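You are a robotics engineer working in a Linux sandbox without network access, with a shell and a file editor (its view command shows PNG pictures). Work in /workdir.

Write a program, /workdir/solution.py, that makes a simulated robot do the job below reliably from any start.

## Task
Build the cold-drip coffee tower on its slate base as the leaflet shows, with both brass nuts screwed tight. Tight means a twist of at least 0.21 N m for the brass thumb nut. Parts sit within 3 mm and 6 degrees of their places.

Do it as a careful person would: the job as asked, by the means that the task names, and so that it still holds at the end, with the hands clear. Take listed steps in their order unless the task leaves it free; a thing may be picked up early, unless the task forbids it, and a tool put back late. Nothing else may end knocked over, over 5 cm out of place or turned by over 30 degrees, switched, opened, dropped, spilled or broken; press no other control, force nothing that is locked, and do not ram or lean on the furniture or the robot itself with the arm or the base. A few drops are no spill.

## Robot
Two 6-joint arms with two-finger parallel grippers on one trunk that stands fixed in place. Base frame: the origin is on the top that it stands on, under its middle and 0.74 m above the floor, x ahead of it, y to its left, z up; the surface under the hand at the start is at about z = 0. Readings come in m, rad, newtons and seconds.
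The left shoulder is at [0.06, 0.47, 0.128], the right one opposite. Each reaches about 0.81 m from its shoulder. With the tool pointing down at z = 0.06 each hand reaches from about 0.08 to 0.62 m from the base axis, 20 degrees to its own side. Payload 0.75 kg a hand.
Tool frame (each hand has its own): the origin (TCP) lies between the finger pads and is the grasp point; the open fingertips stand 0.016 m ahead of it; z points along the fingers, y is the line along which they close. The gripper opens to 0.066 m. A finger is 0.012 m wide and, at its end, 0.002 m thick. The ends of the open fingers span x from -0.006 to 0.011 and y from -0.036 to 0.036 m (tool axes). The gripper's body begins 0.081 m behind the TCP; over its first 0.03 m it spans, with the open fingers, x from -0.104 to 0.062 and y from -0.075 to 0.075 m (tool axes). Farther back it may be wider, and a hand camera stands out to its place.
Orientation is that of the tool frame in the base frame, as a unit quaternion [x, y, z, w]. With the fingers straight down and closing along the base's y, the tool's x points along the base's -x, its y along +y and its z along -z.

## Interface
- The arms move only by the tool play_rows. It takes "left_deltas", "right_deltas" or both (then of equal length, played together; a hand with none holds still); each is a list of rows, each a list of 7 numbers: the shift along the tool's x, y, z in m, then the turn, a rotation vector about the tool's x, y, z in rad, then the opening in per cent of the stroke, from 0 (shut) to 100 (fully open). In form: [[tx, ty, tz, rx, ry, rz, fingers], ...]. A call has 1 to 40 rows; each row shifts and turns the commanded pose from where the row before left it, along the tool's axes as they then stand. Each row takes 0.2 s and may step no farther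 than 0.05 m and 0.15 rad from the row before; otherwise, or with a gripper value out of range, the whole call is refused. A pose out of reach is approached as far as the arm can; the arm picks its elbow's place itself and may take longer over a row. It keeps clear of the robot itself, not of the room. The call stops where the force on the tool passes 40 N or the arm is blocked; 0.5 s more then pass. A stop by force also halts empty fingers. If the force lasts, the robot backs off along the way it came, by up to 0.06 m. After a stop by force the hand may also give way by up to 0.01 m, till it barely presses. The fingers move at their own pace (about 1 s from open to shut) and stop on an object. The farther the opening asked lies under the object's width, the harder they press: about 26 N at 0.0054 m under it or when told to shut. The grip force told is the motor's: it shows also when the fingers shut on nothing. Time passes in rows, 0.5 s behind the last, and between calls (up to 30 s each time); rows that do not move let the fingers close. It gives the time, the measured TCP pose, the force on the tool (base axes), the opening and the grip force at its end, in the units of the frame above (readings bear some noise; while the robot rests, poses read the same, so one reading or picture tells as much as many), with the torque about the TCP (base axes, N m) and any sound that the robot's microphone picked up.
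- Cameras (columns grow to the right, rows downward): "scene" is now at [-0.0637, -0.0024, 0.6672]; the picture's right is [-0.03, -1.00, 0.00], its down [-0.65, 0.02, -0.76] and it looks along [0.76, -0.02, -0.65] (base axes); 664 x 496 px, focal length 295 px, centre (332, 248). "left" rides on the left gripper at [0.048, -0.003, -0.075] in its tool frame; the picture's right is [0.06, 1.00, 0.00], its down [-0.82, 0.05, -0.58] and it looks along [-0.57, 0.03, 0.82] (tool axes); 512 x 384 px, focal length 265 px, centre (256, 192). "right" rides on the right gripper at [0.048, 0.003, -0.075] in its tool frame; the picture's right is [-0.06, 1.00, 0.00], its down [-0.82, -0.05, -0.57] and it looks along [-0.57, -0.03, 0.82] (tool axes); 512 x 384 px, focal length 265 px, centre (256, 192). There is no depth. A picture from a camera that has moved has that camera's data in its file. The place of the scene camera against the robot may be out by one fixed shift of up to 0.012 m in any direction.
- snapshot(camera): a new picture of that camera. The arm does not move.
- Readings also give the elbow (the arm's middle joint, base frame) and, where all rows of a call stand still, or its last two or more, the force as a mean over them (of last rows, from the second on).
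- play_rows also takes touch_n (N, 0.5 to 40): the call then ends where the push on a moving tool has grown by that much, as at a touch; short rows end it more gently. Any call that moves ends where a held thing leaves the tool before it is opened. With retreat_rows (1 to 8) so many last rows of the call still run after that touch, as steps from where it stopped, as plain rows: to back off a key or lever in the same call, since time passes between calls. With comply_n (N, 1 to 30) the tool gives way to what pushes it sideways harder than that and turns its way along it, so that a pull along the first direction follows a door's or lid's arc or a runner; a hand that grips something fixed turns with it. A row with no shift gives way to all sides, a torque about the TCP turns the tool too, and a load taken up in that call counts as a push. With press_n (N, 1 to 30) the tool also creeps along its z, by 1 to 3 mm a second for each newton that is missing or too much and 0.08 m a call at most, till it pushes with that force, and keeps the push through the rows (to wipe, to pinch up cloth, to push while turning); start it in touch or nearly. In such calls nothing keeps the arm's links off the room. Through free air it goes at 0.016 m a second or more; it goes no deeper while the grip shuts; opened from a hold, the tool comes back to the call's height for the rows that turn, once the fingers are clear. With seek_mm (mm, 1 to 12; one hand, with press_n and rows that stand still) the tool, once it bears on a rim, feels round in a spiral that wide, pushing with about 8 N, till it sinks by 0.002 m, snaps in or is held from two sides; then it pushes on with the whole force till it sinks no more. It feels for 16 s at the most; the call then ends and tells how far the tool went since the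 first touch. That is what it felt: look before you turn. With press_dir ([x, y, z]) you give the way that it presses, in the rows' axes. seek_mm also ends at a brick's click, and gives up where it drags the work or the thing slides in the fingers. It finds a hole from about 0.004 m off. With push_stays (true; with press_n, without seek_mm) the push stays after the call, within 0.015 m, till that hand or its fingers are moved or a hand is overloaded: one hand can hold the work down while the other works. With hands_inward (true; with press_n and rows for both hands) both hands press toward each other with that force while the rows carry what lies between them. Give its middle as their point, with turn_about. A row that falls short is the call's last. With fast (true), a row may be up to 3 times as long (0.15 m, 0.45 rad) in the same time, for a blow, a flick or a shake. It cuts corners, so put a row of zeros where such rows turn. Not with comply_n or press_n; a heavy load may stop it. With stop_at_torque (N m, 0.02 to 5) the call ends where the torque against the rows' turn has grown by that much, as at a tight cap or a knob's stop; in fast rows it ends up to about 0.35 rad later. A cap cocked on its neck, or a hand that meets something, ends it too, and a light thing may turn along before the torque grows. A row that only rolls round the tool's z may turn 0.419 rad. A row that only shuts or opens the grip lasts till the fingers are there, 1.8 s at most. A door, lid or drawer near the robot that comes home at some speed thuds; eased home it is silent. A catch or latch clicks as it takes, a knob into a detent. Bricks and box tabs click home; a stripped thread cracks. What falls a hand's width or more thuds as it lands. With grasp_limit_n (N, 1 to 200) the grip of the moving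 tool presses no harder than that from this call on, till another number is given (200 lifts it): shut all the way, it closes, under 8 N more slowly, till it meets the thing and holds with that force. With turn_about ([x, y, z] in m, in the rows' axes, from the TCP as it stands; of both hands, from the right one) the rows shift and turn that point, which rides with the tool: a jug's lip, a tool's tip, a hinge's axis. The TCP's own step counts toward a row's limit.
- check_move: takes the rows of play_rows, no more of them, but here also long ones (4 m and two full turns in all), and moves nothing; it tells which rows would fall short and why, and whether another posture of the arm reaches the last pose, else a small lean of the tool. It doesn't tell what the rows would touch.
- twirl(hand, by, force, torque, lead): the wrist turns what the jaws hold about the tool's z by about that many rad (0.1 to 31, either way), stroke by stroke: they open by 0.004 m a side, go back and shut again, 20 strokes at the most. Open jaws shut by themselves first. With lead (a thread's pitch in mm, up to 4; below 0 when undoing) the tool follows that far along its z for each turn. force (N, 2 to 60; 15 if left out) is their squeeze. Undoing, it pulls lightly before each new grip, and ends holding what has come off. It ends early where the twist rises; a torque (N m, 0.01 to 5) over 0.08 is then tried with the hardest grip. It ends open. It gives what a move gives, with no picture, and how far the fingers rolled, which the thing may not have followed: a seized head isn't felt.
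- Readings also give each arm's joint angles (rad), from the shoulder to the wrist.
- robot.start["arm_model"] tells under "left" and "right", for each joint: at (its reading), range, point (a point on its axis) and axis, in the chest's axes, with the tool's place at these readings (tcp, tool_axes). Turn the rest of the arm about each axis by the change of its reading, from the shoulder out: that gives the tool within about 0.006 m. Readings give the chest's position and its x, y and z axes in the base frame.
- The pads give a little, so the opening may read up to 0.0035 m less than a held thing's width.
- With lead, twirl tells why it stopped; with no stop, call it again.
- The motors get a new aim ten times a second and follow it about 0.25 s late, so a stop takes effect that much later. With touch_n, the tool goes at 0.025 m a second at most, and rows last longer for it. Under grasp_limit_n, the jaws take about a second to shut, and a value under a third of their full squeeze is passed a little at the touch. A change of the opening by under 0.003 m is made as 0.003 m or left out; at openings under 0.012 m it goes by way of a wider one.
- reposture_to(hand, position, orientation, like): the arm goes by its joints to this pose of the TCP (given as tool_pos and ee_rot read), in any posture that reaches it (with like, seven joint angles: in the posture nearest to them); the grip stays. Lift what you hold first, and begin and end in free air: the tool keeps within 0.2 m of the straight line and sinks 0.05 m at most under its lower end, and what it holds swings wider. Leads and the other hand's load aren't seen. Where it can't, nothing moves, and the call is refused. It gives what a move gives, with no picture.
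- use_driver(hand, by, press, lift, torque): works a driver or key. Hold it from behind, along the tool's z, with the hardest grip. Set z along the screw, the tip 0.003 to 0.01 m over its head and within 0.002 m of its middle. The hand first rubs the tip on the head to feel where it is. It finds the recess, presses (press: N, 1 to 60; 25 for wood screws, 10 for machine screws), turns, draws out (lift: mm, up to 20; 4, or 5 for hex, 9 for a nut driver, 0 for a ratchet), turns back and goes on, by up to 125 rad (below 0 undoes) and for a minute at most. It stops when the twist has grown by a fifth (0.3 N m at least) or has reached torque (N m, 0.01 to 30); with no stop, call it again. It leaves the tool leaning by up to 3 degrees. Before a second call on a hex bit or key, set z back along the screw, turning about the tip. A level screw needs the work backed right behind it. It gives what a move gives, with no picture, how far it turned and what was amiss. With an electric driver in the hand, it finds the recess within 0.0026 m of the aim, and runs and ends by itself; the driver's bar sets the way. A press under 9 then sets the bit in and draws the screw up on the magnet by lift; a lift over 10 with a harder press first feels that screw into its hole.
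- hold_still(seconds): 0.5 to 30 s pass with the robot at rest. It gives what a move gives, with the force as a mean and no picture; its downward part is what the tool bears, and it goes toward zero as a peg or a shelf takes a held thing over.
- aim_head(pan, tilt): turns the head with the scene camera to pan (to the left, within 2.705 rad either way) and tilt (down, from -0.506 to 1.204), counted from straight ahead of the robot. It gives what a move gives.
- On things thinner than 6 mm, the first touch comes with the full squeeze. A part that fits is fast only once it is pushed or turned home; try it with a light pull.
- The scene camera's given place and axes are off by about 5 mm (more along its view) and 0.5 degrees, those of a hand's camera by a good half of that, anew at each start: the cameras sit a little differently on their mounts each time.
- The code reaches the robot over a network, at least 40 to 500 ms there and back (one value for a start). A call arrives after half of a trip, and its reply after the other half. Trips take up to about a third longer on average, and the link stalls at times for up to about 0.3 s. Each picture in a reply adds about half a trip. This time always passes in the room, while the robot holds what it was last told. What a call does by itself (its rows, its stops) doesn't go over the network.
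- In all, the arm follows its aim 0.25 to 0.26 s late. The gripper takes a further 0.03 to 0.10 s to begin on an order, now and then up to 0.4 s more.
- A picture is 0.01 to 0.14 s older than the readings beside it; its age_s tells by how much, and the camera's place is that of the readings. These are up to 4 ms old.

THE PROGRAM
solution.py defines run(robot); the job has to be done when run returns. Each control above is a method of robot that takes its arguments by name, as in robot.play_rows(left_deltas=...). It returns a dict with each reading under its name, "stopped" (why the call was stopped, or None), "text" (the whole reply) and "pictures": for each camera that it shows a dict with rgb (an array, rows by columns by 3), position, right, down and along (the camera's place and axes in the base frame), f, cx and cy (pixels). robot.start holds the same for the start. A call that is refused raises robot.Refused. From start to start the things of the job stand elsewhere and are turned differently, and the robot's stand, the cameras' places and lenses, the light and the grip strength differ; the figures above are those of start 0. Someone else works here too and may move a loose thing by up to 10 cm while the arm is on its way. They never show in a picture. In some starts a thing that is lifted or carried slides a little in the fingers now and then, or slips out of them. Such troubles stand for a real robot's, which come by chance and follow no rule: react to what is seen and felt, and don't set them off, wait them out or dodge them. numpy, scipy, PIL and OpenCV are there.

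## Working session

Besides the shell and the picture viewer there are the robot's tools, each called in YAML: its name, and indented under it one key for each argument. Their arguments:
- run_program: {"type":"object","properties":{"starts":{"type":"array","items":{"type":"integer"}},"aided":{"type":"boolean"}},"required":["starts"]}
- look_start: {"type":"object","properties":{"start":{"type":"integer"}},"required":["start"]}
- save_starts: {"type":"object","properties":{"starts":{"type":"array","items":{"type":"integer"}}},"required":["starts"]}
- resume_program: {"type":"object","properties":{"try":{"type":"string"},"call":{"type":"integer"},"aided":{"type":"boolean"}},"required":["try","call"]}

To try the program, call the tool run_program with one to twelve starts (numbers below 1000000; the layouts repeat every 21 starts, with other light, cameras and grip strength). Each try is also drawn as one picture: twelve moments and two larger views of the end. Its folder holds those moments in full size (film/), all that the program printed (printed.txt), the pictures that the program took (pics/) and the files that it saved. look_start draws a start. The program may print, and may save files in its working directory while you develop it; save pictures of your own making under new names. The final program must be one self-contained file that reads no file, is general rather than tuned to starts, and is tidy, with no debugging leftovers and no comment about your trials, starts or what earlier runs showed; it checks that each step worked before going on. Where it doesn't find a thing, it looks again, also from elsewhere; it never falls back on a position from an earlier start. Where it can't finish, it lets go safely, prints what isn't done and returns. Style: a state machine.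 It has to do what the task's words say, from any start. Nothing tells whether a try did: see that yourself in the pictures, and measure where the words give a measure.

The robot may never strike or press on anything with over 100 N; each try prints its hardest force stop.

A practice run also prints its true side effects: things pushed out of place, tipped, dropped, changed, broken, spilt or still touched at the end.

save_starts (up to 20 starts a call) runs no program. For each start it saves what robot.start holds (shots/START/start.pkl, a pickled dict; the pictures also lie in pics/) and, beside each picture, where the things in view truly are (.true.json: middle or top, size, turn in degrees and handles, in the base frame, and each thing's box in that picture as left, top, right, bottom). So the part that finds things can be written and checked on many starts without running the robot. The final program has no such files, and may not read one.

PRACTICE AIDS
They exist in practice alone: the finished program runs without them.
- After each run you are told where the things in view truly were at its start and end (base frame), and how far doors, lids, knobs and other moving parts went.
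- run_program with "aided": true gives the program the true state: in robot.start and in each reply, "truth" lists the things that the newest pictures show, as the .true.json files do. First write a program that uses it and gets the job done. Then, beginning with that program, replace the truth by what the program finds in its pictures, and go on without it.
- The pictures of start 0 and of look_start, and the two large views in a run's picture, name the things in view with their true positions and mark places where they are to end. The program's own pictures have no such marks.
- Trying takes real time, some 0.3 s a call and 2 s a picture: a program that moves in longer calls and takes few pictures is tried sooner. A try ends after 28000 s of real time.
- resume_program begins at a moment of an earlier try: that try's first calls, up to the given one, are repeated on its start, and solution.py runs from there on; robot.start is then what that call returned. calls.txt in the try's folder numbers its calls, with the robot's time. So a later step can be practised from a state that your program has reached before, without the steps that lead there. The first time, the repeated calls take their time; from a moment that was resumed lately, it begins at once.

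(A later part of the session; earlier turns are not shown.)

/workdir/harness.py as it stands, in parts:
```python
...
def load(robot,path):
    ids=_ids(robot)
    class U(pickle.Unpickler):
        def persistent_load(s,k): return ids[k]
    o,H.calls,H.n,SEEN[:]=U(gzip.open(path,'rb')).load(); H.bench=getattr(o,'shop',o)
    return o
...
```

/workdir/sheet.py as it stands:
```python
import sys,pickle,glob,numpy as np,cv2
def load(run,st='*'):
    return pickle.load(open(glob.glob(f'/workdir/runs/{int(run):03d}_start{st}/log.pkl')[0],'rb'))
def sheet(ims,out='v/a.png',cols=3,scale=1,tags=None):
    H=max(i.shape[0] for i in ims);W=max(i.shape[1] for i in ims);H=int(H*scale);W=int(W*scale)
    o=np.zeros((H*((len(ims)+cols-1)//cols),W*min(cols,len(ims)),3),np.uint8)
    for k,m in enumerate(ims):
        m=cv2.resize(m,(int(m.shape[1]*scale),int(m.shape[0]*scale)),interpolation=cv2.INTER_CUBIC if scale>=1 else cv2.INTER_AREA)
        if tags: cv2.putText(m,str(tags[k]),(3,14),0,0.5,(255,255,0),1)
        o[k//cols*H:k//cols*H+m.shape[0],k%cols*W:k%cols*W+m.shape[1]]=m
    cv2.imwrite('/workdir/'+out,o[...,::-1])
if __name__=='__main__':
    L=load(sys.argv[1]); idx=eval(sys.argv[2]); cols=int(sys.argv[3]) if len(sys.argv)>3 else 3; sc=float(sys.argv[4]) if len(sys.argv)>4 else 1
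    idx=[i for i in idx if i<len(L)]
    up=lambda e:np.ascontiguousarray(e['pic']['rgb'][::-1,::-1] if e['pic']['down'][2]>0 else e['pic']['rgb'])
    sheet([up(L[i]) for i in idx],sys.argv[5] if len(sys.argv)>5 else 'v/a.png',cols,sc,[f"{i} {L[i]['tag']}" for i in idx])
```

```bash
cd /workdir && cat harness.py full.py drag2.py lg.sh legs.py rp.py ov.py; ls runs | tail -12
```

```text
# development harness: logs calls, fits and truth
import sys,os,time,traceback,gzip
import sol
from aid import *
np.set_printoptions(precision=1,suppress=True,linewidth=200)
class H: end=time.time()+7500; f=None; n=0; truth=[]; tag=''; calls=0; t=0; bench=None; last=None
def log(*a):
    if H.f is None: H.f=open('log.txt','w')
    print('%4d'%H.calls,*a,file=H.f,flush=True)
class Spy:
    def __init__(s,rb): s.rb=rb; s.start=rb.start; s.Refused=rb.Refused; s.rec=[]; H.truth=rb.start.get('truth') or []
    def __getattr__(s,name):
        def call(**k):
            if time.time()>H.end: raise Abort
            r=getattr(s.rb,name)(**k); H.calls+=1; H.t=r.get('time_s',H.t)
            if r.get('truth') and r.get('pictures'): H.truth=r['truth']; watch()
            if r.get('pictures'): H.n+=1
            s.rec.append((name,k,{**r,'pictures':{c:{**p,'rgb':None} for c,p in (r.get('pictures') or {}).items()}}))
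            ex=[l for l in r['text'].split('\n') if not l.startswith(('left_','right_','time','chest','head','left joints','right joints','truth','taken'))]
            if ex and name!='snapshot': log('  !',name,ex)
            return r
        return call
    def save(s): pickle.dump((s.start,s.rec),open('rec.pkl','wb'))
def things(): 
    t=H.truth; return t['things'] if isinstance(t,dict) else t
SEEN=[]
def watch():
    used=[]
    for t in sorted([t for t in things() if kind_name(t['name']) and 'centre' in t],key=lambda t:min([norm(np.subtract(t['centre'],o['centre'])) for o in SEEN if o['name']==t['name']],default=9)):
        same=[o for o in SEEN if o['name']==t['name']]; c=[o for o in same if not any(o is u for u in used)]
        o=min(c,key=lambda o:norm(np.subtract(t['centre'],o['centre'])),default=None); d=norm(np.subtract(t['centre'],o['centre'])) if o else 9
        if d>.015 and len(same)<1+(kind_name(t['name']) in('nut','post')): o=dict(t); o['c0']=t['centre'],t.get('tilt'); SEEN.append(o); d=0
        if o is None: continue
        used.append(o); o.update(t)
        held=H.bench and any(a.load and a.load.kind.name==kind_name(t['name']) for a in H.bench.arms)
        if norm(np.subtract(t['centre'],o['c0'][0]))>.004 or abs(t.get('tilt',0)-(o['c0'][1] or 0))>6:
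            if not held: log('  TRUTH MOVED',t['name'],o['c0'],'->',t['centre'],t.get('tilt'))
            o['c0']=t['centre'],t.get('tilt')
def gauge():
    b=H.bench; T=[]
    for n in ('frame board','glassware board'):
        T+=[(np.array(o['centre'][:2]),t.pose[:2,3]) for o in SEEN if kind_name(o['name'])==n for t in b.things if t.kind.name==n]
    if len(T)<2: return np.eye(4)
    a=heading(T[1][0]-T[0][0])-heading(T[1][1]-T[0][1]); R=rot_z(a); return frame(np.r_[(T[0][0]+T[1][0])/2,0]-R@np.r_[(T[0][1]+T[1][1])/2,0],R)
def truth_of(b):
    c=[t for t in SEEN if kind_name(t['name'])==b.kind.name]
    return min(c,key=lambda t:norm(t['centre']-b.centre)) if c else None
def say(b):
    t=truth_of(b); tilt=angle_between(b.pose[:3,2],UP)/DEG
    return '%s tilt %.1f'%(b.kind.name,tilt)+(' err %s ttilt %s'%((carry(gauge(),b.centre)-t['centre'])*1e3,t['tilt']) if t else ' at %s'%(b.centre*1e3))
def overlay(view,traces):
    if not hasattr(view,'m'): view.m=np.ascontiguousarray((255*(view.rgb/255.)**.7).astype(np.uint8)); view.n=H.n; cv2.putText(view.m,'%d %s'%(H.n,H.tag),(3,14),0,0.5,(255,255,0),1)
    for t in traces:
        for p,b in zip(np.round(t.pixels).astype(int),t.border):
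            if 0<=p[0]<view.m.shape[1] and 0<=p[1]<view.m.shape[0]: view.m[p[1],p[0]]=(0,255,0) if b else (255,0,255)
    os.makedirs('o',exist_ok=True); cv2.imwrite('o/%03d.jpg'%view.n,view.m[...,::-1],[1,95,cv2.IMWRITE_JPEG_SAMPLING_FACTOR,0x111111])
def wrap_(cls,name,after=None,before=None):
    f=getattr(cls,name)
    def g(s,*a,**k):
        if before: before(s,*a,**k)
        r=f(s,*a,**k)
        if after: after(s,r,*a,**k)
        return r
    setattr(cls,name,g)
def after_fit(s,r,arm,view,bodies,**k):
    overlay(view,r.values()); main=[b for b in bodies if hasattr(b,'kind') and (len(bodies)<3 or b.kind.name=='base') and r[b].length>20]
    ln=sum(t.length for t in r.values())
    log('fit',H.n,'sup %.2f len %d'%(sum(t.length*t.support for t in r.values())/(ln+1e-9),ln),*['| %.2f %s'%(r[b].support,say(b)) for b in main], *(['grasp',step_between(frame(PAD),arm.grasp.local)/spread(1,1)] if bodies==[arm.load] else []))
wrap_(Bench,'fit',after_fit)
wrap_(Arm,'grip',lambda s,r,o,**k:log('grip %.1f -> %.1f force %.1f'%(o*1e3,s.width*1e3,s.reply[s.side+'_finger_force'])))
def an(s,r,pose,tip,free=True): log('   nudge' if free else '   LOWER','miss',s.miss(pose,tip)/spread(1,1),'z %.1f'%(carry(s.pose,tip)[2]*1e3),'F',np.array(s.reply[s.side+'_force']),'lead',(s.aim-s.angles)*1e3)
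wrap_(Arm,'nudge',an)
wrap_(Arm,'shove',lambda s,r,*a:log('   shove tip',carry(s.pose,TIP)*1e3,'F',np.array(s.reply[s.side+'_force']),'lead',(s.aim-s.angles)[:3]*1e3))
def guarded(f):
    def run(robot):
        spy=Spy(robot)
        try: f(spy)
        except Abort: print('aborted')
        except Exception: log(traceback.format_exc()); print(traceback.format_exc()[-300:])
        finally: spy.save()
    return run
# ---- state pickles for resume_program
def _ids(robot):
    d={'robot':robot,'GRIPPER':GRIPPER,**{'F%d'%k:v for k,v in FINGERS.items()}}
    for n,k in KINDS.items(): d['K'+n]=k; d['S'+n]=k.solid
    return d
def dump(o,name):
    ids={id(v):k for k,v in _ids(o.robot).items()}
    class P(pickle.Pickler):
        def persistent_id(s,o): return ids.get(id(o))
    os.makedirs('st',exist_ok=True); P(gzip.open('st/%s.pkl'%name,'wb',1)).dump((o,H.calls,H.n,SEEN))
def load(robot,path):
    ids=_ids(robot)
    class U(pickle.Unpickler):
        def persistent_load(s,k): return ids[k]
    o,H.calls,H.n,SEEN[:]=U(gzip.open(path,'rb')).load(); H.bench=getattr(o,'shop',o)
    return o
Visit.__getstate__=lambda s:{k:v for k,v in s.__dict__.items() if k!='stages'}
Planner.__getstate__=lambda s:{**s.__dict__,'known_takings':{}}
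Place.__getstate__=lambda s:{**s.__dict__,'puttings':{}}
class Abort(Exception): pass
def hooks(limit=8,until=99):
    H.setbacks=0
    def pr(m):
        log('PRINT',m)
        if 'in place.' not in m: print('%d'%H.calls,m[:100]); H.setbacks+=1
        if H.setbacks>limit: raise Abort
    sol.print=pr
    wrap_(Arm,'view',lambda s,r:dump(H.bench,'v%d'%H.n))
    for st in State:
        if st.name not in('END','DECIDE','ACCEPT'):
            def bf(j,n=st.name):
                k=len(j.shop.built); H.tag='%s %s'%(n,STEPS[k].kind.name if k<14 else ''); log('=====',H.tag,'pic',H.n,'t %d cpu %d'%(H.t,time.process_time())); dump(j,'j%d'%H.calls)
                if k>=until: raise Abort
                if n=='TAKE': log('WAY',say(j.way.part),j.way.taking.arm.side,'%.1f'%j.way.cost,desc(j.way.taking),type(j.way.place).__name__)
                if n=='HAUL': log('LEG',j.leg[0].arm.side,j.leg[1][0][:2]*1e3,j.leg[1][-1][:2]*1e3,'base',j.shop.base.pose[:2,3]*1e3,round(j.shop.base.yaw/DEG))
            wrap_(Job,st.name.lower(),before=bf)
    wrap_(Job,'accept',before=lambda j:log('ACCEPT',say(j.way.part),'miss',(j.way.part.centre-j.seat.centre)*1e3,'true miss',rel(j.way.part,STEPS[len(j.shop.built)])))
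    wrap_(Workshop,'put',before=lambda s,p,v:log('PUTTING',desc(v)))
    wrap_(Search,'parts',lambda s,r,k,t:[log('found %.2f'%m,say(x),len(s.views)) for m,x in r])
    wrap_(Search,'examine',lambda s,r,k,c,y,t:len(s.views)<3 and log('examined %.2f'%r[0],say(r[1])))
    wrap_(Search,'near',lambda s,r,p:log('near %.2f'%r[0],say(r[1])))
    wrap_(Search,'sweep',lambda s,r,k:log('sweep',k.name,'%.2f'%r[0]))
    A=[]
    wrap_(Search,'judged',lambda s,r,t:len(s.views)==1 and A.append('%s %.2f'%(t.kind.name,r[0])))
    f=Bench.audit
    def audit(s,v,p):
        A.clear()
        try: f(s,v,p)
        finally: log('audit',H.n,*A)
    Bench.audit=audit
    wrap_(Bench,'lose',before=lambda s,t:log('LOSE',say(t)))
    wrap_(Arm,'trace',lambda s,r,p,**k:k and log('   stroke',len(p),r,'Tz %.2f w %.1f'%(s.twist,s.width*1e3),'F',np.array(s.reply[s.side+'_force']),'z %.1f'%(s.pose[2,3]*1e3)))
def rel(p,step):
    t,b=truth_of(p),truth_of(H.bench.base)
    if not t or not b: return None
    y=b['yaw']*DEG; y+=np.pi*(np.cos(y-H.bench.base.yaw)<0)
    return (t['centre']-carry(frame(np.r_[b['centre'][:2],0],rot_z(y))@step.home,p.solid.centre))*1e3
def resumed(robot,*runs):
    "the Job pickled at the moment that this try was resumed from"
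    import glob
    key=lambda r:np.r_[r['left_tool_pos'],r['right_tool_pos']]; c=[]
    for run in runs:
        for d in glob.glob('/workdir/runs/%03d_*'%run):
            st,rec=pickle.load(open(d+'/rec.pkl','rb')); ns=sorted(int(f[1:-4]) for f in os.listdir(d+'/st') if f[0]=='j')
            c+=[(norm(key([r for r in [st]+[x[2] for x in rec[:n-ns[0]]] if 'left_tool_pos' in r][-1])-key(robot.start)),d+'/st/j%d.pkl'%n) for n in ns[1:]]
    d,p=min(c); j=load(robot,p); log('RESUMED',p,d); dump(j,'j%d'%H.calls)
    return j
import sys; sys.path.insert(0,'/workdir')
from harness import *
@guarded
def run(robot):
    hooks(7); j=Job(robot); H.bench=j.shop; watch(); j.run()
import sys; sys.path.insert(0,'/workdir')
from harness import *
TIP=np.array([7.3,0,15.8])*MM
def leg(self,side,target,press):
    base=self.base; sock=lambda:carry(base.pose,np.array([side*65,0,26.3])*MM)
    p=sock(); target=np.r_[target,p[2]]
    opts=[]
    for arm in self.arms:
        for lean in range(10,60,5):
            ax=tool_axes(heading((p+target)/2-SHOULDERS[arm.side]),lean*DEG)
            q=[arm.solve(frame(x,ax)@frame(-TIP)) for x in (p,target)]
            if all(a is not None and a[2]>0.95 and a[4]>.3 for a in q): opts.append((-lean,(arm,ax)))
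    lean,(arm,ax)=best(opts)[0]; pose=lambda x:frame(x,ax)@frame(-TIP)
    log('LEG',arm.side,-lean,p*1e3,target*1e3)
    v=Visit(arm,Hold(np.eye(4),0,slack=0),pose(p+UP*3*MM),[])  if 0 else None
    class V: pass
    v=V(); v.arm=arm; v.pose=pose(p+UP*3*MM); v.hold=Hold(np.eye(4),0,slack=0)
    self.approach(base,v)
    tip=lambda:carry(arm.pose,TIP)
    def tell(tag): log(tag,'tip',tip()*1e3,'F',np.array(arm.reply[arm.side+'_force']),'Tz %.2f w %.1f'%(arm.twist,arm.width*1e3),'lead',(arm.aim-arm.angles)*1e3,'true',truth_of(base)['centre'][:2],truth_of(base)['yaw'])
    log('socket',sock()*1e3)
    for d in (2,6,10):
        arm.nudge(pose(sock()-UP*d*MM),TIP,False); tell('DOWN')
    arm.shove(arm.pose,press); arm.view(); tell('PRESS'); z0=tip()[2]
    for k in range(16):
        left=(target-tip())*(1,1,0)
        if norm(left)<4*MM or tip()[2]>z0+6*MM or abs(arm.aim[0]-arm.angles[0])>.17: break
        arm.shove(shifted(arm.pose,unit(left)*min(norm(left),15*MM)),press)
        if k%2: arm.view()
        tell('CHUNK')
    arm.command(list(np.linspace(arm.aim,arm.angles,6)[1:])); tell('EASED')
    arm.glide(shifted(arm.pose,UP*40*MM)); arm.view(); tell('OUT')
    self.lose(base); self.recover_base()
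    log('BASE',say(base),base.pose[:2,3]*1e3,base.yaw/DEG)
@guarded
def run(robot):
    hooks(0); j=resumed(robot,27); s=j.shop; site=j.sites[0]
    near=lambda x:max((1,-1),key=lambda side:-norm(carry(s.base.pose,[side*.065,0,0])-x))
    a,b=carry(site,[-.065,0,0]),carry(site,[.065,0,0])
    leg(s,-1,a[:2],8)
    leg(s,-near(a),b[:2],8)
#!/bin/bash
# lg.sh RUN START FROM TO [exclude-regex] [width]
awk -v a=$3 -v b=$4 '$1>=a && $1<=b' runs/$(printf %03d $1)_start$2/log.txt | grep -Ev "${5:-xxxx}" | sed 's/  */ /g' | cut -c1-${6:-170}
import re,glob,sys,numpy as np
for f in sorted(glob.glob('runs/%03d_*/log.txt'%int(sys.argv[1]))):
    L=[]
    for l in open(f):
        n=[float(x) for x in re.findall(r'-?\d+\.?\d*(?:e[-+]\d+)?',l)]
        if ' LEG ' in l: L.append([l.split()[2],n,[],''])
        if 'shove' in l: L[-1][2].append(n[1:])
        if 'PRINT HAUL' in l: L[-1][3]='BLOCKED' if 'blocked' in l else l[17:50]
    for side,n,S,e in L:
        if len(S)<3: print(f[14:16],e); continue
        S=np.array(S); sh=np.array([60,470 if side=='left' else -470]); r=S[0,:2]-sh; R=np.hypot(*r); r/=R
        ang=lambda d:np.degrees(np.arctan2(r[0]*d[1]-r[1]*d[0],-r@d)); d=S[-1,:2]-S[0,:2]; w=np.array(n[3:5])-n[1:3]; k=max(1,len(S)-4); d2=S[-1,:2]-S[k,:2]
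        print(f[14:16],int(n[0]),side[0],'R%d want %dmm %d° got %dmm %d° n%d last %dmm %d° waist %d Ft %.1f Fz %.0f z %.1f→%.1f'%(R,np.hypot(*w),ang(w),np.hypot(*d),ang(d),len(S),np.hypot(*d2),ang(d2),S[-1,6],abs(S[k:,6]).mean()*50/R,S[2:,5].mean(),S[1,2],S[-1,2]),'yaw',n[-1],e)
# replay robot: feeds recorded replies to changed code
import os,sys; sys.path.insert(0,'/workdir'); os.makedirs('/tmp/rp',exist_ok=True)
from harness import *
from vis import draw
import glob
def record(run,s):
    d='/workdir/runs/%03d_start%d/'%(run,s); st,rec=pickle.load(open(d+'rec.pkl','rb')); P=iter(sorted(glob.glob(d+'pics/*.png'),key=lambda f:int(os.path.basename(f).split('_')[0]))[3:])
    for _,_,r in rec:
        for c,p in r['pictures'].items():
            f=next(P); assert c in f
            if p['rgb'] is None: p['rgb']=f
    return st,rec
def at_view(run,s,n):
    "bench, arm, view as they were when picture n was taken"
    rb=Replay(run,s); b=load(rb,'/workdir/runs/%03d_start%d/st/v%d.pkl'%(run,s,n)); _,k,r=rb.rec[H.calls-1]; arm=[a for a in b.arms if a.side==k['camera']][0]; rb.i=H.calls
    return b,arm,View(decode(r)['pictures'][arm.side],arm.camera)
def decode(r): return {**r,'pictures':{c:{**p,'rgb':cv2.imread(p['rgb'])[...,::-1] if isinstance(p['rgb'],str) else cv2.imdecode(p['rgb'],1)} for c,p in r['pictures'].items()}}
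class Replay:
    class Refused(Exception): pass
    def __init__(s,run,start,at=0): s.start,s.rec=record(run,start); s.i=at
    def snapshot(s,camera):
        while s.rec[s.i][0]!='snapshot' or s.rec[s.i][1]['camera']!=camera: s.i+=1
        s.i+=1; return decode(s.rec[s.i-1][2])
    def play_rows(s,**k):
        j=s.i
        while j<len(s.rec) and s.rec[j][0]!='snapshot': j+=1
        j-=1
        while s.rec[j][0]=='snapshot': j-=1
        return s.rec[j][2]
    aim_head=hold_still=play_rows
def surveyed(run,s):
    SEEN.clear(); H.calls=H.n=0; cwd=os.getcwd(); os.chdir('/tmp/rp')
    b=Bench(Spy(Replay(run,s))); H.bench=b; watch(); v=b.survey(); os.chdir(cwd); return b,v
import sys,glob,cv2
from sheet import sheet
d=glob.glob('runs/%03d_start%s'%(int(sys.argv[1]),sys.argv[2]))[0]
ims=[cv2.imread(d+'/o/%03d.jpg'%i) for i in eval(sys.argv[3])]
sheet([m[...,::-1] for m in ims if m is not None],cols=int(sys.argv[4]) if len(sys.argv)>4 else 3,scale=float(sys.argv[5]) if len(sys.argv)>5 else 1)
027_start9
028_start5
029_start5
030_start5
031_start21
031_start22
031_start24
031_start26
031_start31
031_start33
031_start35
031_start39
```

```bash
cd /workdir && cp -r src /tmp/src_ctx8 && python3 legs.py 31; grep -E "=====|PRINT|WAY|PUTTING" runs/031_start33/log.txt | sed 's/  */ /g' | cut -c1-170 | tail -42
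```

```text
21 
21 58 l R652 want 119mm -56° got 156mm -58° n17 last 65mm -66° waist 4 Ft 4.3 Fz 10 z 22.2→6.5 yaw -32.0 
21 93 l R598 want 28mm -82° got 5mm -35° n7 last 4mm -32° waist -118 Ft 6.9 Fz 9 z 21.3→22.5 yaw -19.0 BLOCKED
21 120 l R594 want 24mm -90° got 34mm -85° n18 last 2mm 39° waist 130 Ft 8.6 Fz 10 z 21.5→21.1 yaw -19.0 
22 40 l R600 want 44mm 147° got 44mm 151° n6 last 37mm 152° waist 33 Ft 2.0 Fz 13 z 21.7→24.5 yaw 118.0 
22 66 r R638 want 125mm 39° got 144mm 43° n12 last 89mm 54° waist -5 Ft 4.2 Fz 9 z 23.0→12.6 yaw 108.0 
22 102 r R585 want 68mm 57° got 18mm 13° n8 last 2mm 46° waist 129 Ft 7.9 Fz 10 z 21.5→22.4 yaw 89.0 BLOCKED
22 133 r R570 want 56mm 68° got 12mm 19° n7 last 4mm 26° waist 114 Ft 7.0 Fz 10 z 21.0→22.4 yaw 84.0 BLOCKED
22 163 r R561 want 50mm 77° got 67mm 76° n16 last 9mm -98° waist -124 Ft 8.8 Fz 10 z 20.8→21.4 yaw 82.0 BLOCKED
24 the base is not where it was

24 57 l R601 want 106mm -81° got 6mm -9° n7 last 0mm 17° waist -115 Ft 6.5 Fz 9 z 21.2→22.1 yaw -21.0 BLOCKED
24 89 l R595 want 102mm -84° got 4mm -4° n7 last 0mm 9° waist -119 Ft 6.9 Fz 8 z 21.5→22.3 yaw -21.0 BLOCKED
24 121 l R591 want 101mm -86° got 6mm -30° n7 last 3mm -46° waist -114 Ft 6.6 Fz 8 z 21.4→22.3 yaw -21.0 BLOCKED
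26 45 l R659 want 108mm -60° got 6mm -2° n8 last 0mm 17° waist -130 Ft 7.5 Fz 9 z 21.4→21.7 yaw 16.0 BLOCKED
26 71 l R652 want 106mm -64° got 5mm 1° n8 last 0mm -128° waist -129 Ft 7.4 Fz 10 z 22.1→22.2 yaw 17.0 BLOCKED
26 102 l R647 want 104mm -67° got 73mm -68° n13 last 44mm -59° waist -128 Ft 9.5 Fz 10 z 21.5→23.6 yaw 19.0 BLOCKED
31 28 l R687 want 33mm -77° got 4mm -28° n8 last 1mm -26° waist -123 Ft 6.6 Fz 9 z 21.1→21.1 yaw 76.0 BLOCKED
33 53 r R650 want 131mm 44° got 158mm 45° n14 last 97mm 54° waist 0 Ft 4.6 Fz 9 z 21.1→7.2 yaw 114.0 
35 36 l R637 want 130mm -50° got 8mm -26° n8 last 0mm 19° waist -125 Ft 7.2 Fz 10 z 21.3→21.6 yaw 98.0 BLOCKED
35 62 l R631 want 125mm -51° got 10mm -21° n8 last 1mm 11° waist -125 Ft 7.3 Fz 9 z 21.2→21.7 yaw 96.0 BLOCKED
35 91 l R622 want 119mm -52° got 7mm -23° n8 last 0mm -54° waist -127 Ft 7.4 Fz 10 z 21.0→22.5 yaw 94.0 BLOCKED
35 119 l R616 want 114mm -53° got 8mm -22° n7 last 2mm -9° waist -108 Ft 5.9 Fz 8 z 20.6→21.9 yaw 92.0 BLOCKED
39 53 l R667 want 138mm -58° got 14mm 2° n8 last 1mm 6° waist -124 Ft 6.8 Fz 9 z 21.1→21.9 yaw -19.0 BLOCKED
39 80 l R654 want 131mm -63° got 13mm 0° n8 last 1mm 16° waist -127 Ft 7.0 Fz 10 z 21.3→21.7 yaw -21.0 BLOCKED
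39 106 l R642 want 111mm -77° got 8mm 0° n7 last 2mm -1° waist -110 Ft 5.8 Fz 9 z 21.2→21.9 yaw -23.0 BLOCKED
39 133 l R635 want 122mm -70° got 9mm -2° n7 last 1mm 11° waist -109 Ft 5.9 Fz 9 z 21.5→22.3 yaw -23.0 BLOCKED
 178 ===== SET_DOWN funnel pic 48 t 571 cpu 190
 178 PUTTING 0.2 b 76 l 13 r1 q3 1.66 q4 0.26 q5 1.11
 179 PRINT SET_DOWN: the funnel has slipped out of the hand
 179 ===== RECOVER funnel pic 48 t 574 cpu 190
 182 ===== SEARCH funnel pic 48 t 578 cpu 190
 204 ===== PLAN funnel pic 57 t 668 cpu 205
 204 ===== TAKE funnel pic 57 t 668 cpu 207
 204 WAY funnel tilt 30.5 err [ 0.1 -0.6 0. ] ttilt 32 left 6.4 2.0 b-157 l 26 r1 q3 1.17 q4 -0.31 q5 1.51 Seat
 216 ===== PUT funnel pic 60 t 698 cpu 208
 216 PUTTING 2.7 b 0 l 49 r1 q3 1.38 q4 0.99 q5 0.92
 233 ===== PLAN funnel pic 63 t 741 cpu 210
 233 PRINT The funnel is in place.
 233 ===== PLAN wide shelf pic 63 t 741 cpu 210
 233 ===== TAKE wide shelf pic 63 t 741 cpu 210
 233 WAY wide shelf tilt 0.4 err [0.1 0.2 0.6] ttilt 0 right 3.6 1.7 b -1 l 55 r0 q3 2.23 q4 -1.63 q5 0.76 Seat
 246 ===== PUT wide shelf pic 66 t 781 cpu 211
 246 PUTTING 0.9 b 91 l 54 r0 q3 1.36 q4 1.03 q5 0.88
 313 PRINT PUT: the wide shelf does not go down
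 313 ===== RECOVER wide shelf pic 75 t 936 cpu 219
 318 ===== PUT wide shelf pic 75 t 944 cpu 219
 318 PUTTING 3.4 b 90 l 59 r0 q3 1.40 q4 1.18 q5 0.87
 389 PRINT PUT: the wide shelf does not go down
 389 ===== RECOVER wide shelf pic 84 t 1103 cpu 227
 392 ===== PUT wide shelf pic 84 t 1109 cpu 227
 392 PUTTING 5.9 b 91 l 59 r0 q3 1.39 q4 1.16 q5 0.87
 457 PRINT PUT: the wide shelf does not go down
 457 ===== RECOVER wide shelf pic 93 t 1252 cpu 235
 461 ===== PUT wide shelf pic 93 t 1259 cpu 235
 461 ===== SET_DOWN wide shelf pic 93 t 1259 cpu 235
 461 PRINT SET_DOWN: there is no room to set the wide shelf down
 461 ===== RECOVER wide shelf pic 93 t 1259 cpu 235
 463 ===== PUT wide shelf pic 93 t 1262 cpu 235
 463 ===== SET_DOWN wide shelf pic 93 t 1262 cpu 235
 463 PRINT SET_DOWN: there is no room to set the wide shelf down
 463 ===== RECOVER wide shelf pic 93 t 1262 cpu 236
 465 ===== PUT wide shelf pic 93 t 1265 cpu 236
 465 ===== SET_DOWN wide shelf pic 93 t 1265 cpu 236
 465 PRINT SET_DOWN: there is no room to set the wide shelf down
 465 ===== RECOVER wide shelf pic 93 t 1265 cpu 236
 467 ===== PUT wide shelf pic 93 t 1268 cpu 236
 467 ===== SET_DOWN wide shelf pic 93 t 1268 cpu 236
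 467 PRINT SET_DOWN: there is no room to set the wide shelf down
```

```bash
cd /workdir && ./lg.sh 31 33 160 180 "nudge" 200; ./lg.sh 31 33 240 290 "xxx" 220
```

```text
 160 LOWER miss [ 1.1 0.1 0.1 0.2 -0.6 0.4] z 21.5 F [ 0.7 -2.9 0.2] lead [ 1.6 12.3 6.4 7.2 -2.1 -7. ]
 161 LOWER miss [ 0.1 0.8 -2.6 0.6 -0.2 0.7] z 19.3 F [-0.2 -1.5 2.5] lead [ 3.2 14.1 9.7 1.3 -5. -5.8]
 162 LOWER miss [-2.1 1.1 -6.2 0.3 0.7 1.4] z 17.9 F [ 0.8 -4.1 7. ] lead [ 6. 14.1 16. -13.4 -11.2 -11.9]
 163 LOWER miss [-3.3 1.4 -9.9 0.8 1.1 2.1] z 17.8 F [-0.1 -4.5 10.3] lead [ 4.3 23.9 8.6 -20.9 -1.1 -14.8]
 165 grip 58.5 -> 58.7 force 0.1
 167 TRUTH MOVED amber glass carafe ([0.459, 0.038, 0.066], 2) -> [0.459, 0.038, 0.052] 0
 167 fit 45 sup 0.91 len 555
 167 fit 45 sup 0.77 len 2513 | 0.87 base tilt 0.0 err [ 0.3 -0. 0.2] ttilt 0
 167 fit 45 sup 0.69 len 471 | 0.69 carafe tilt 0.9 err [-0.5 -0. -0.7] ttilt 0
 167 ===== PLAN carafe pic 45 t 544 cpu 187
 167 ACCEPT carafe tilt 0.9 err [-0.5 -0. -0.7] ttilt 0 miss [ 0.2 0. -0.9] true miss [ 1. 0. -0.2]
 167 PRINT The carafe is in place.
 167 ===== PLAN funnel pic 45 t 544 cpu 187
 167 ===== TAKE funnel pic 45 t 544 cpu 189
 167 WAY funnel tilt 1.6 err [ 0.2 -0.2 0.5] ttilt 0 left 5.3 1.0 b 15 l 43 r1 q3 1.82 q4 1.08 q5 0.68 Seat
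 169 fit 46 sup 0.92 len 568
 169 fit 46 sup 0.76 len 1642 | 0.86 base tilt 0.0 err [ 0.3 -0.2 0.2] ttilt 0
 169 audit 46 funnel 0.65
 169 fit 46 sup 0.74 len 520 | 0.74 funnel tilt 0.9 err [ 0.5 -0.2 -0.1] ttilt 0
 171 fit 47 sup 0.62 len 638 | 0.62 funnel tilt 1.0 err [ 0.6 -0.2 -0.2] ttilt 0
 176 grip 0.0 -> 49.3 force 27.2
 178 fit 48 sup 0.56 len 641 | 0.56 funnel tilt 0.7 err [ 0.1 -0.4 -0.2] ttilt 0 grasp [-0.1 -0. -0.1 0. -0.2 0. ]
 178 fit 48 sup 0.60 len 629 | 0.60 funnel tilt 29.1 err [3.6 0.3 0.7] ttilt 0 grasp [ 0.1 -0.2 -1.1 -2.6 4.1 -0.2]
 178 fit 48 sup 0.61 len 639 | 0.61 funnel tilt 29.6 err [3.7 0.2 0.8] ttilt 0 grasp [ 0. -0. -0.1 -0.9 0.4 -0. ]
 178 fit 48 sup 0.92 len 432
 178 fit 48 sup 0.76 len 1232 | 0.57 base tilt 0.0 err [ 0.3 -0.3 0.2] ttilt 0
 178 ===== PUT funnel pic 48 t 571 cpu 190
 178 ===== SET_DOWN funnel pic 48 t 571 cpu 190
 178 PUTTING 0.2 b 76 l 13 r1 q3 1.66 q4 0.26 q5 1.11
 179 ! play_rows ['stopped in row 8 (left hand): the held thing left the tool; the commanded pose is now the measured one']
 179 PRINT SET_DOWN: the funnel has slipped out of the hand
 179 ===== RECOVER funnel pic 48 t 574 cpu 190
 180 grip 0.0 -> 0.0 force 21.9
 180 LOSE funnel tilt 10.0 err [-57.6 11.8 19.6] ttilt 0
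 240 fit 65 sup 0.76 len 609 | 0.76 wide shelf tilt 0.1 err [0.3 0.5 0.7] ttilt 0
 243 nudge miss [-0.2 -0. -0.2 -0.1 -0.1 -0. ] z 31.0 F [-2.5 -3.7 1.6] lead [-0.6 10.2 -4.5 -1.1 -0.1 1.2]
 244 grip 0.0 -> 31.1 force 28.4
 246 fit 66 sup 0.79 len 541 | 0.79 wide shelf tilt 0.6 err [-1.1 0.2 1.1] ttilt 1 grasp [-0.9 -0.1 -0.7 -0.3 -0.4 0.3]
 246 fit 66 sup 0.77 len 541 | 0.77 wide shelf tilt 0.6 err [-0.4 0.1 1.1] ttilt 1 grasp [ 0.9 -0.1 -2.1 -0.3 -0.5 0.2]
 246 fit 66 sup 0.78 len 543 | 0.78 wide shelf tilt 0.6 err [-0.9 0.1 1.1] ttilt 1 grasp [ 0.2 0. -0.5 0. 0. 0.1]
 246 fit 66 sup 0.76 len 407
 246 fit 66 sup 0.83 len 1226 | 0.84 base tilt 0.0 err [ 0.4 -0. 0.2] ttilt 0
 246 ===== PUT wide shelf pic 66 t 781 cpu 211
 246 PUTTING 0.9 b 91 l 54 r0 q3 1.36 q4 1.03 q5 0.88
 249 fit 67 sup 0.72 len 539 | 0.72 wide shelf tilt 0.9 err [ 1.2 -2.3 0.5] ttilt 1 grasp [-0.7 -0.1 -0.8 -0.9 -0.1 0.2]
 249 fit 67 sup 0.72 len 535 | 0.72 wide shelf tilt 0.9 err [ 1.4 -1.1 0.5] ttilt 1 grasp [ 1.6 -0. -3.1 -0.4 0.2 0.2]
 249 fit 67 sup 0.73 len 537 | 0.73 wide shelf tilt 0.9 err [ 1.4 -2.3 0.6] ttilt 1 grasp [ 0.5 -0.1 -1.1 -0. 0.1 -0.2]
 249 fit 67 sup 0.87 len 407
 249 fit 67 sup 0.72 len 1417
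 249 audit 67
 251 fit 68 sup 0.72 len 535 | 0.72 wide shelf tilt 0.5 err [ 0.5 -2.8 0.5] ttilt 0 grasp [-0.4 -0.3 -1.3 -1. -0.1 0.2]
 251 fit 68 sup 0.73 len 532 | 0.73 wide shelf tilt 0.5 err [ 0.3 -2.9 0.6] ttilt 0 grasp [ 0.3 -0.1 -0.6 -0.3 -0. -0.1]
 251 fit 68 sup 0.73 len 538 | 0.73 wide shelf tilt 0.5 err [ 0.2 -3.5 0.6] ttilt 0 grasp [ 0.3 -0.1 -0.5 -0.1 0.1 -0.1]
 251 fit 68 sup 0.85 len 407
 251 fit 68 sup 0.69 len 1512
 252 LOWER miss [-0.2 -0.5 -1.7 0.5 0.2 -0.3] z 232.5 F [0.9 0.5 2.2] lead [-0. 9.8 11. 4.6 -1.9 -0.1]
 253 LOWER miss [-0.4 0.3 1.1 0.7 -0.2 -0.1] z 224.7 F [2.3 2.2 2.4] lead [-0.8 10.6 2.2 1.9 1.8 -0.2]
 254 LOWER miss [-0.5 -0. 1.1 0.6 -0.3 0.1] z 219.8 F [2.1 1.4 1.9] lead [ 0.2 9.7 2.5 1.7 2.4 -4.1]
 255 LOWER miss [ 0.4 -0.2 0.6 0.6 -0.3 0. ] z 215.2 F [0.2 0.3 1.7] lead [-1.5 10.5 3.1 1.7 0.4 -4.9]
 256 LOWER miss [ 0.8 0. -0.2 0.5 -0.3 -0.1] z 211.0 F [2.2 1. 3. ] lead [-0.6 10.4 5.1 -2.1 -4.8 -0. ]
 257 LOWER miss [-0. -0.5 -2.2 0.3 -0.2 0.2] z 208.0 F [1.4 1.5 2.6] lead [ 0.8 11.3 9.3 -1.2 -3. -6.5]
 258 LOWER miss [-0.7 -2.3 -7.1 -0.4 -0.1 0.4] z 207.9 F [5.8 3.3 8.4] lead [ 0.8 12.2 15. -12.9 -0.3 -4.3]
 259 LOWER miss [ -1. -2.4 -10.6 -1. 0. 0.7] z 208.5 F [ 7.2 3.4 10.6] lead [ -0.3 17.1 12.3 -22.3 3.8 -2.1]
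 261 fit 69 sup 0.73 len 433 | 0.73 wide shelf tilt 0.7 err [ 0.7 -1.6 0.8] ttilt 1 grasp [-0.8 -0.2 -0.7 -0.3 0.5 0.5]
 261 fit 69 sup 0.71 len 426 | 0.71 wide shelf tilt 0.6 err [ 0.7 -0.3 0.7] ttilt 1 grasp [ 1. 0.2 -2.2 0.6 0.4 0.5]
 261 fit 69 sup 0.73 len 435 | 0.73 wide shelf tilt 0.7 err [ 1. -1.1 0.8] ttilt 1 grasp [ 0.4 -0.1 -0.8 0.2 0.1 0.1]
 261 fit 69 sup 0.87 len 407
 261 fit 69 sup 0.74 len 1538
 262 nudge miss [ 1. -0.2 -0.2 0.2 0.1 0.5] z 213.7 F [-4.6 -1.9 -0.7] lead [-1.6 10.4 1.2 2.9 -2.4 -3.8]
 263 nudge miss [ 1.2 -0.4 -0.7 0.1 0.4 0.2] z 214.3 F [0.1 0.1 2.3] lead [-2.5 11.1 3.8 2.2 -1.8 0.8]
 264 nudge miss [ 1.2 -0.4 -0.7 0.1 0.4 0.2] z 214.3 F [ 0.4 -0.4 2.4] lead [-2.8 11.1 5. 3. -2.2 -0. ]
 265 nudge miss [ 0.9 -0.3 -0.5 0. 0.3 0.3] z 214.0 F [-2.4 -1.6 1. ] lead [-2.3 10.6 4.9 1.8 -2.1 -0. ]
 266 nudge miss [ 0.1 0.3 -0.3 0.1 0.4 0.3] z 213.8 F [ 0. -0.5 0.7] lead [-1.3 10.7 3.5 1.8 -1.3 1.1]
 267 LOWER miss [ 0.2 0.3 -0.4 -0.1 0.5 0.4] z 209.2 F [2.5 1.3 1.9] lead [ 2.8 12.7 0.8 -6.8 0.5 11.6]
 268 LOWER miss [-1.4 -0.7 -4.4 -0.5 -0. 1.1] z 208.3 F [0.8 0.7 4.8] lead [ 3.3 12.4 10.2 -9.6 -0.4 -7.2]
 269 LOWER miss [ -2.3 -2. -10.3 -1.3 0.5 1.3] z 209.1 F [5.4 3.4 9.7] lead [ 4.2 16.4 11. -26.5 6.1 4.4]
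 271 fit 70 sup 0.76 len 424 | 0.76 wide shelf tilt 1.0 err [ 0. -1.8 0.7] ttilt 1 grasp [-0.7 -0.3 -1.2 -0.5 1.6 0.2]
 271 fit 70 sup 0.60 len 391 | 0.60 wide shelf tilt 12.0 err [ -1.3 -3.6 -14.4] ttilt 1 grasp [-0.5 -0.1 -0.3 -1.9 0.1 0.6]
 271 fit 70 sup 0.59 len 390 | 0.59 wide shelf tilt 12.0 err [ -1.8 -3.6 -14.3] ttilt 1 grasp [-0. -0. -0. -0.5 -0.1 0. ]
 271 fit 70 sup 0.89 len 404
 271 fit 70 sup 0.73 len 1461
 272 nudge miss [ 0.1 -0.1 -0.6 0.4 0.1 -0.4] z 214.7 F [6.4 3.5 1.3] lead [ 0.1 -8.3 5.5 3. -2.1 0.9]
 273 LOWER miss [ 0.1 0.5 0.6 0.5 -0.2 -0.1] z 209.1 F [3. 1. 2.1] lead [ 1.6 10.5 4.3 1.4 -2.5 -0.3]
 274 LOWER miss [ 0. -0.2 -3. 0.3 -0.1 -0.1] z 207.7 F [-0.8 -1.1 3.3] lead [ 2.4 10.7 12.7 -0.4 -7.7 -3.4]
 275 LOWER miss [-0.6 -1.9 -8.3 -0.6 0. 0. ] z 208.0 F [4. 1.5 8.2] lead [ 3.4 11.5 17.8 -17.1 -6.4 3.2]
 276 LOWER miss [ -1.1 -2.3 -10.5 -1.2 -0.2 0.6] z 208.5 F [-1.6 -2.2 7.8] lead [ 2.5 16.3 12.1 -25.3 2.2 -1.1]
 278 fit 71 sup 0.73 len 423 | 0.73 wide shelf tilt 0.7 err [ 0.1 -1.4 0.2] ttilt 1 grasp [-1.2 -0.1 -0.2 -0.5 2.4 0.3]
 278 fit 71 sup 0.71 len 413 | 0.71 wide shelf tilt 0.6 err [ 0.1 -0.4 0.2] ttilt 1 grasp [ 1. 0.2 -2.2 0.1 0.7 0.2]
 278 fit 71 sup 0.72 len 422 | 0.72 wide shelf tilt 0.7 err [ 0.2 -0.9 0.2] ttilt 1 grasp [ 0.2 0. -0.4 0. 0. 0.1]
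 278 fit 71 sup 0.90 len 406
 278 fit 71 sup 0.73 len 1420
 279 LOWER miss [-0.8 -0.2 -0.4 0.3 0. 0.7] z 207.6 F [2.9 2.4 2.9] lead [ 1.7 10.9 5. -2.7 1.5 -1.5]
 280 LOWER miss [-1. -1.4 -5.4 -0.4 0. 0.9] z 207.6 F [6.5 4.1 8.7] lead [ 1.5 13. 9.2 -12.8 2.3 -2.4]
 281 LOWER miss [ -1.4 -1.7 -10.5 -0.9 0.2 1.2] z 208.1 F [5.9 3.1 9.7] lead [ 2.6 18. 12.6 -19.4 2.1 -4. ]
 283 fit 72 sup 0.70 len 420 | 0.70 wide shelf tilt 0.6 err [-0.2 -1.1 0.7] ttilt 1 grasp [-1.4 -0.1 0. -0.3 2.9 0.3]
 283 fit 72 sup 0.70 len 420 | 0.70 wide shelf tilt 0.5 err [-0.1 -0.9 0.7] ttilt 1 grasp [-0.3 0. 0.3 0.2 0.4 0.1]
 283 fit 72 sup 0.70 len 419 | 0.70 wide shelf tilt 0.6 err [ 0. -0.9 0.7] ttilt 1 grasp [-0. 0. 0.1 0.1 0. 0. ]
 283 fit 72 sup 0.91 len 406
 283 fit 72 sup 0.72 len 1413
 284 nudge miss [-0.7 0. 2.4 0.5 -0.2 -0. ] z 210.7 F [10.1 7.6 0.9] lead [ -2.3 -10.5 0.6 2.6 5. -1.2]
 285 nudge miss [-0.1 -0.2 0.7 0.1 -0.2 -0.2] z 212.4 F [ 0.2 0.2 -3.4] lead [ -1.9 -10.6 -4.4 0.7 2.6 0.2]
 286 LOWER miss [ 0.4 0.3 -2. 0.3 -0.2 -0.4] z 209.4 F [2.6 0.4 2.4] lead [ 2.7 10.3 11.3 0.9 -9.1 -3.3]
 287 LOWER miss [ 0.5 -0.5 -5.2 -0. -0. -0.4] z 207.6 F [0.1 0.4 3.3] lead [ 4. 11. 15.2 -8.4 -11.9 3.1]
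 288 LOWER miss [ -0.4 -2.1 -10.3 -0.7 0.2 0.2] z 207.8 F [6.1 2.7 9.6] lead [ 2.2 16.3 15.1 -17.9 -2.2 2.4]
 289 LOWER miss [ -0.8 -3.1 -10.4 -1.3 0.3 0.3] z 208.3 F [5.5 3.5 9.6] lead [ 1.2 12.9 17.2 -25.3 -0.7 6.9]
```

```bash
cd /workdir && python3 ov.py 31 33 "[66,68,70,74]" 2 1.3; grep -E "^ *(29|30|31|32|33|34|35|36|37|38)[0-9] fit.*wide shelf" runs/031_start33/log.txt | awk 'NR%3==1' | sed 's/  */ /g' | cut -c1-150; python3 - <<'E'
import pickle,numpy as np
st,rec=pickle.load(open('/workdir/runs/031_start33/rec.pkl','rb'))
for i,(n,k,r) in enumerate(rec):
    if n=='snapshot' and 248<i<392:
        T=r['truth']; T=T['things'] if isinstance(T,dict) else T
        print(i+1,[(t['name'][:8],t['centre'],t.get('yaw'),t.get('tilt')) for t in T if any(w in t['name'] for w in ('wide','post'))])
E
```

```text
 291 fit 73 sup 0.83 len 420 | 0.83 wide shelf tilt 1.7 err [-0.2 -1.7 -1.1] ttilt 1 grasp [-0.9 -0.1 -0.7 -0.8 4.9 0.4]
 298 fit 74 sup 0.87 len 409 | 0.87 wide shelf tilt 0.4 err [ 0.2 -1.4 0.9] ttilt 1 grasp [-1.5 -0.1 -1.2 -0.6 4.5 0.2]
 304 fit 75 sup 0.86 len 426 | 0.86 wide shelf tilt 0.3 err [-0.7 -1.9 0.9] ttilt 1 grasp [-1.4 -0.1 -1.1 -0.6 4.6 0.2]
 320 fit 76 sup 0.93 len 515 | 0.93 wide shelf tilt 0.2 err [-0.3 -2.3 1.7] ttilt 1 grasp [-1.5 -0.2 -1.5 -0.5 4.4 0. ]
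 322 fit 77 sup 0.92 len 515 | 0.92 wide shelf tilt 0.2 err [-0.3 -1.9 2.4] ttilt 1 grasp [-1.6 -0.2 -1.5 -0.5 4.4 0.1]
 333 fit 78 sup 0.87 len 420 | 0.87 wide shelf tilt 0.3 err [ 0.1 -1.8 1.2] ttilt 1 grasp [-1.5 -0.2 -1.4 -0.5 4.5 0.1]
 342 fit 79 sup 0.83 len 425 | 0.83 wide shelf tilt 0.4 err [-0.1 -1.3 2.5] ttilt 1 grasp [-1.7 -0.1 -1.6 -0.4 4.3 0.1]
 349 fit 80 sup 0.89 len 418 | 0.89 wide shelf tilt 0.4 err [-0.1 -2.1 1.6] ttilt 1 grasp [-1.4 -0.2 -1.8 -0.4 4.4 0.1]
 359 fit 81 sup 0.86 len 426 | 0.86 wide shelf tilt 0.1 err [ 0.2 -2.4 1.5] ttilt 1 grasp [-1.5 -0.2 -2. -0.4 4.3 0. ]
 366 fit 82 sup 0.84 len 428 | 0.84 wide shelf tilt 0.5 err [-0.2 -1.7 2.6] ttilt 1 grasp [-1.8 -0.2 -2. -0.4 4.2 -0. ]
 373 fit 83 sup 0.85 len 415 | 0.85 wide shelf tilt 0.5 err [-0.2 -2.2 1. ] ttilt 1 grasp [-1.5 -0.2 -1.7 -0.4 4.4 0. ]
 381 fit 84 sup 0.81 len 426 | 0.81 wide shelf tilt 0.6 err [-0.7 -2.6 1.7] ttilt 1 grasp [-1.6 -0.2 -2.4 -0.3 4.1 -0.1]
251 [('cherry p', [0.456, 0.103, 0.119], 2.0, 0), ('cherry p', [0.46, -0.027, 0.119], 1.0, 0), ('wide tow', [0.458, 0.041, 0.24], -88.0, 0)]
261 [('cherry p', [0.456, 0.103, 0.119], 1.0, 0), ('cherry p', [0.46, -0.027, 0.119], 1.0, 0), ('wide tow', [0.459, 0.04, 0.215], -89.0, 1)]
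271 [('cherry p', [0.456, 0.103, 0.119], 1.0, 0), ('cherry p', [0.46, -0.027, 0.119], 1.0, 0), ('wide tow', [0.459, 0.041, 0.217], -89.0, 1)]
278 [('cherry p', [0.456, 0.104, 0.119], 1.0, 0), ('cherry p', [0.46, -0.027, 0.119], 1.0, 0), ('wide tow', [0.459, 0.043, 0.217], -89.0, 1)]
283 [('cherry p', [0.456, 0.104, 0.119], 1.0, 0), ('cherry p', [0.46, -0.026, 0.119], 1.0, 0), ('wide tow', [0.459, 0.044, 0.217], -89.0, 1)]
291 [('cherry p', [0.456, 0.103, 0.119], 1.0, 0), ('cherry p', [0.46, -0.027, 0.119], 1.0, 0), ('wide tow', [0.458, 0.043, 0.216], -89.0, 1)]
298 [('cherry p', [0.456, 0.104, 0.119], 1.0, 0), ('cherry p', [0.46, -0.027, 0.119], 1.0, 0), ('wide tow', [0.46, 0.042, 0.215], -89.0, 1)]
304 [('cherry p', [0.456, 0.104, 0.119], 1.0, 0), ('cherry p', [0.46, -0.026, 0.119], 1.0, 0), ('wide tow', [0.459, 0.044, 0.217], -89.0, 1)]
320 [('cherry p', [0.456, 0.103, 0.119], 1.0, 0), ('cherry p', [0.46, -0.027, 0.119], 1.0, 0), ('wide tow', [0.462, -0.018, 0.276], -89.0, 1)]
322 [('cherry p', [0.456, 0.103, 0.119], 1.0, 0), ('cherry p', [0.46, -0.027, 0.119], 1.0, 0), ('wide tow', [0.459, 0.043, 0.24], -89.0, 1)]
333 [('cherry p', [0.456, 0.103, 0.119], 1.0, 0), ('cherry p', [0.461, -0.026, 0.119], 1.0, 0), ('wide tow', [0.458, 0.043, 0.216], -88.0, 1)]
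342 [('cherry p', [0.456, 0.104, 0.119], 1.0, 0), ('cherry p', [0.461, -0.026, 0.119], 1.0, 0), ('wide tow', [0.459, 0.043, 0.215], -89.0, 1)]
349 [('cherry p', [0.456, 0.103, 0.119], 2.0, 0), ('cherry p', [0.461, -0.026, 0.119], 1.0, 0), ('wide tow', [0.459, 0.042, 0.217], -89.0, 1)]
359 [('cherry p', [0.456, 0.104, 0.119], 2.0, 0), ('cherry p', [0.461, -0.026, 0.119], 2.0, 0), ('wide tow', [0.459, 0.044, 0.217], -89.0, 1)]
366 [('cherry p', [0.456, 0.104, 0.119], 2.0, 0), ('cherry p', [0.461, -0.026, 0.119], 2.0, 0), ('wide tow', [0.458, 0.044, 0.216], -89.0, 1)]
373 [('cherry p', [0.456, 0.104, 0.119], 2.0, 0), ('cherry p', [0.461, -0.026, 0.119], 2.0, 0), ('wide tow', [0.46, 0.043, 0.218], -89.0, 1)]
381 [('cherry p', [0.456, 0.105, 0.119], 2.0, 1), ('cherry p', [0.461, -0.026, 0.119], 2.0, 0), ('wide tow', [0.46, 0.045, 0.217], -89.0, 1)]
```

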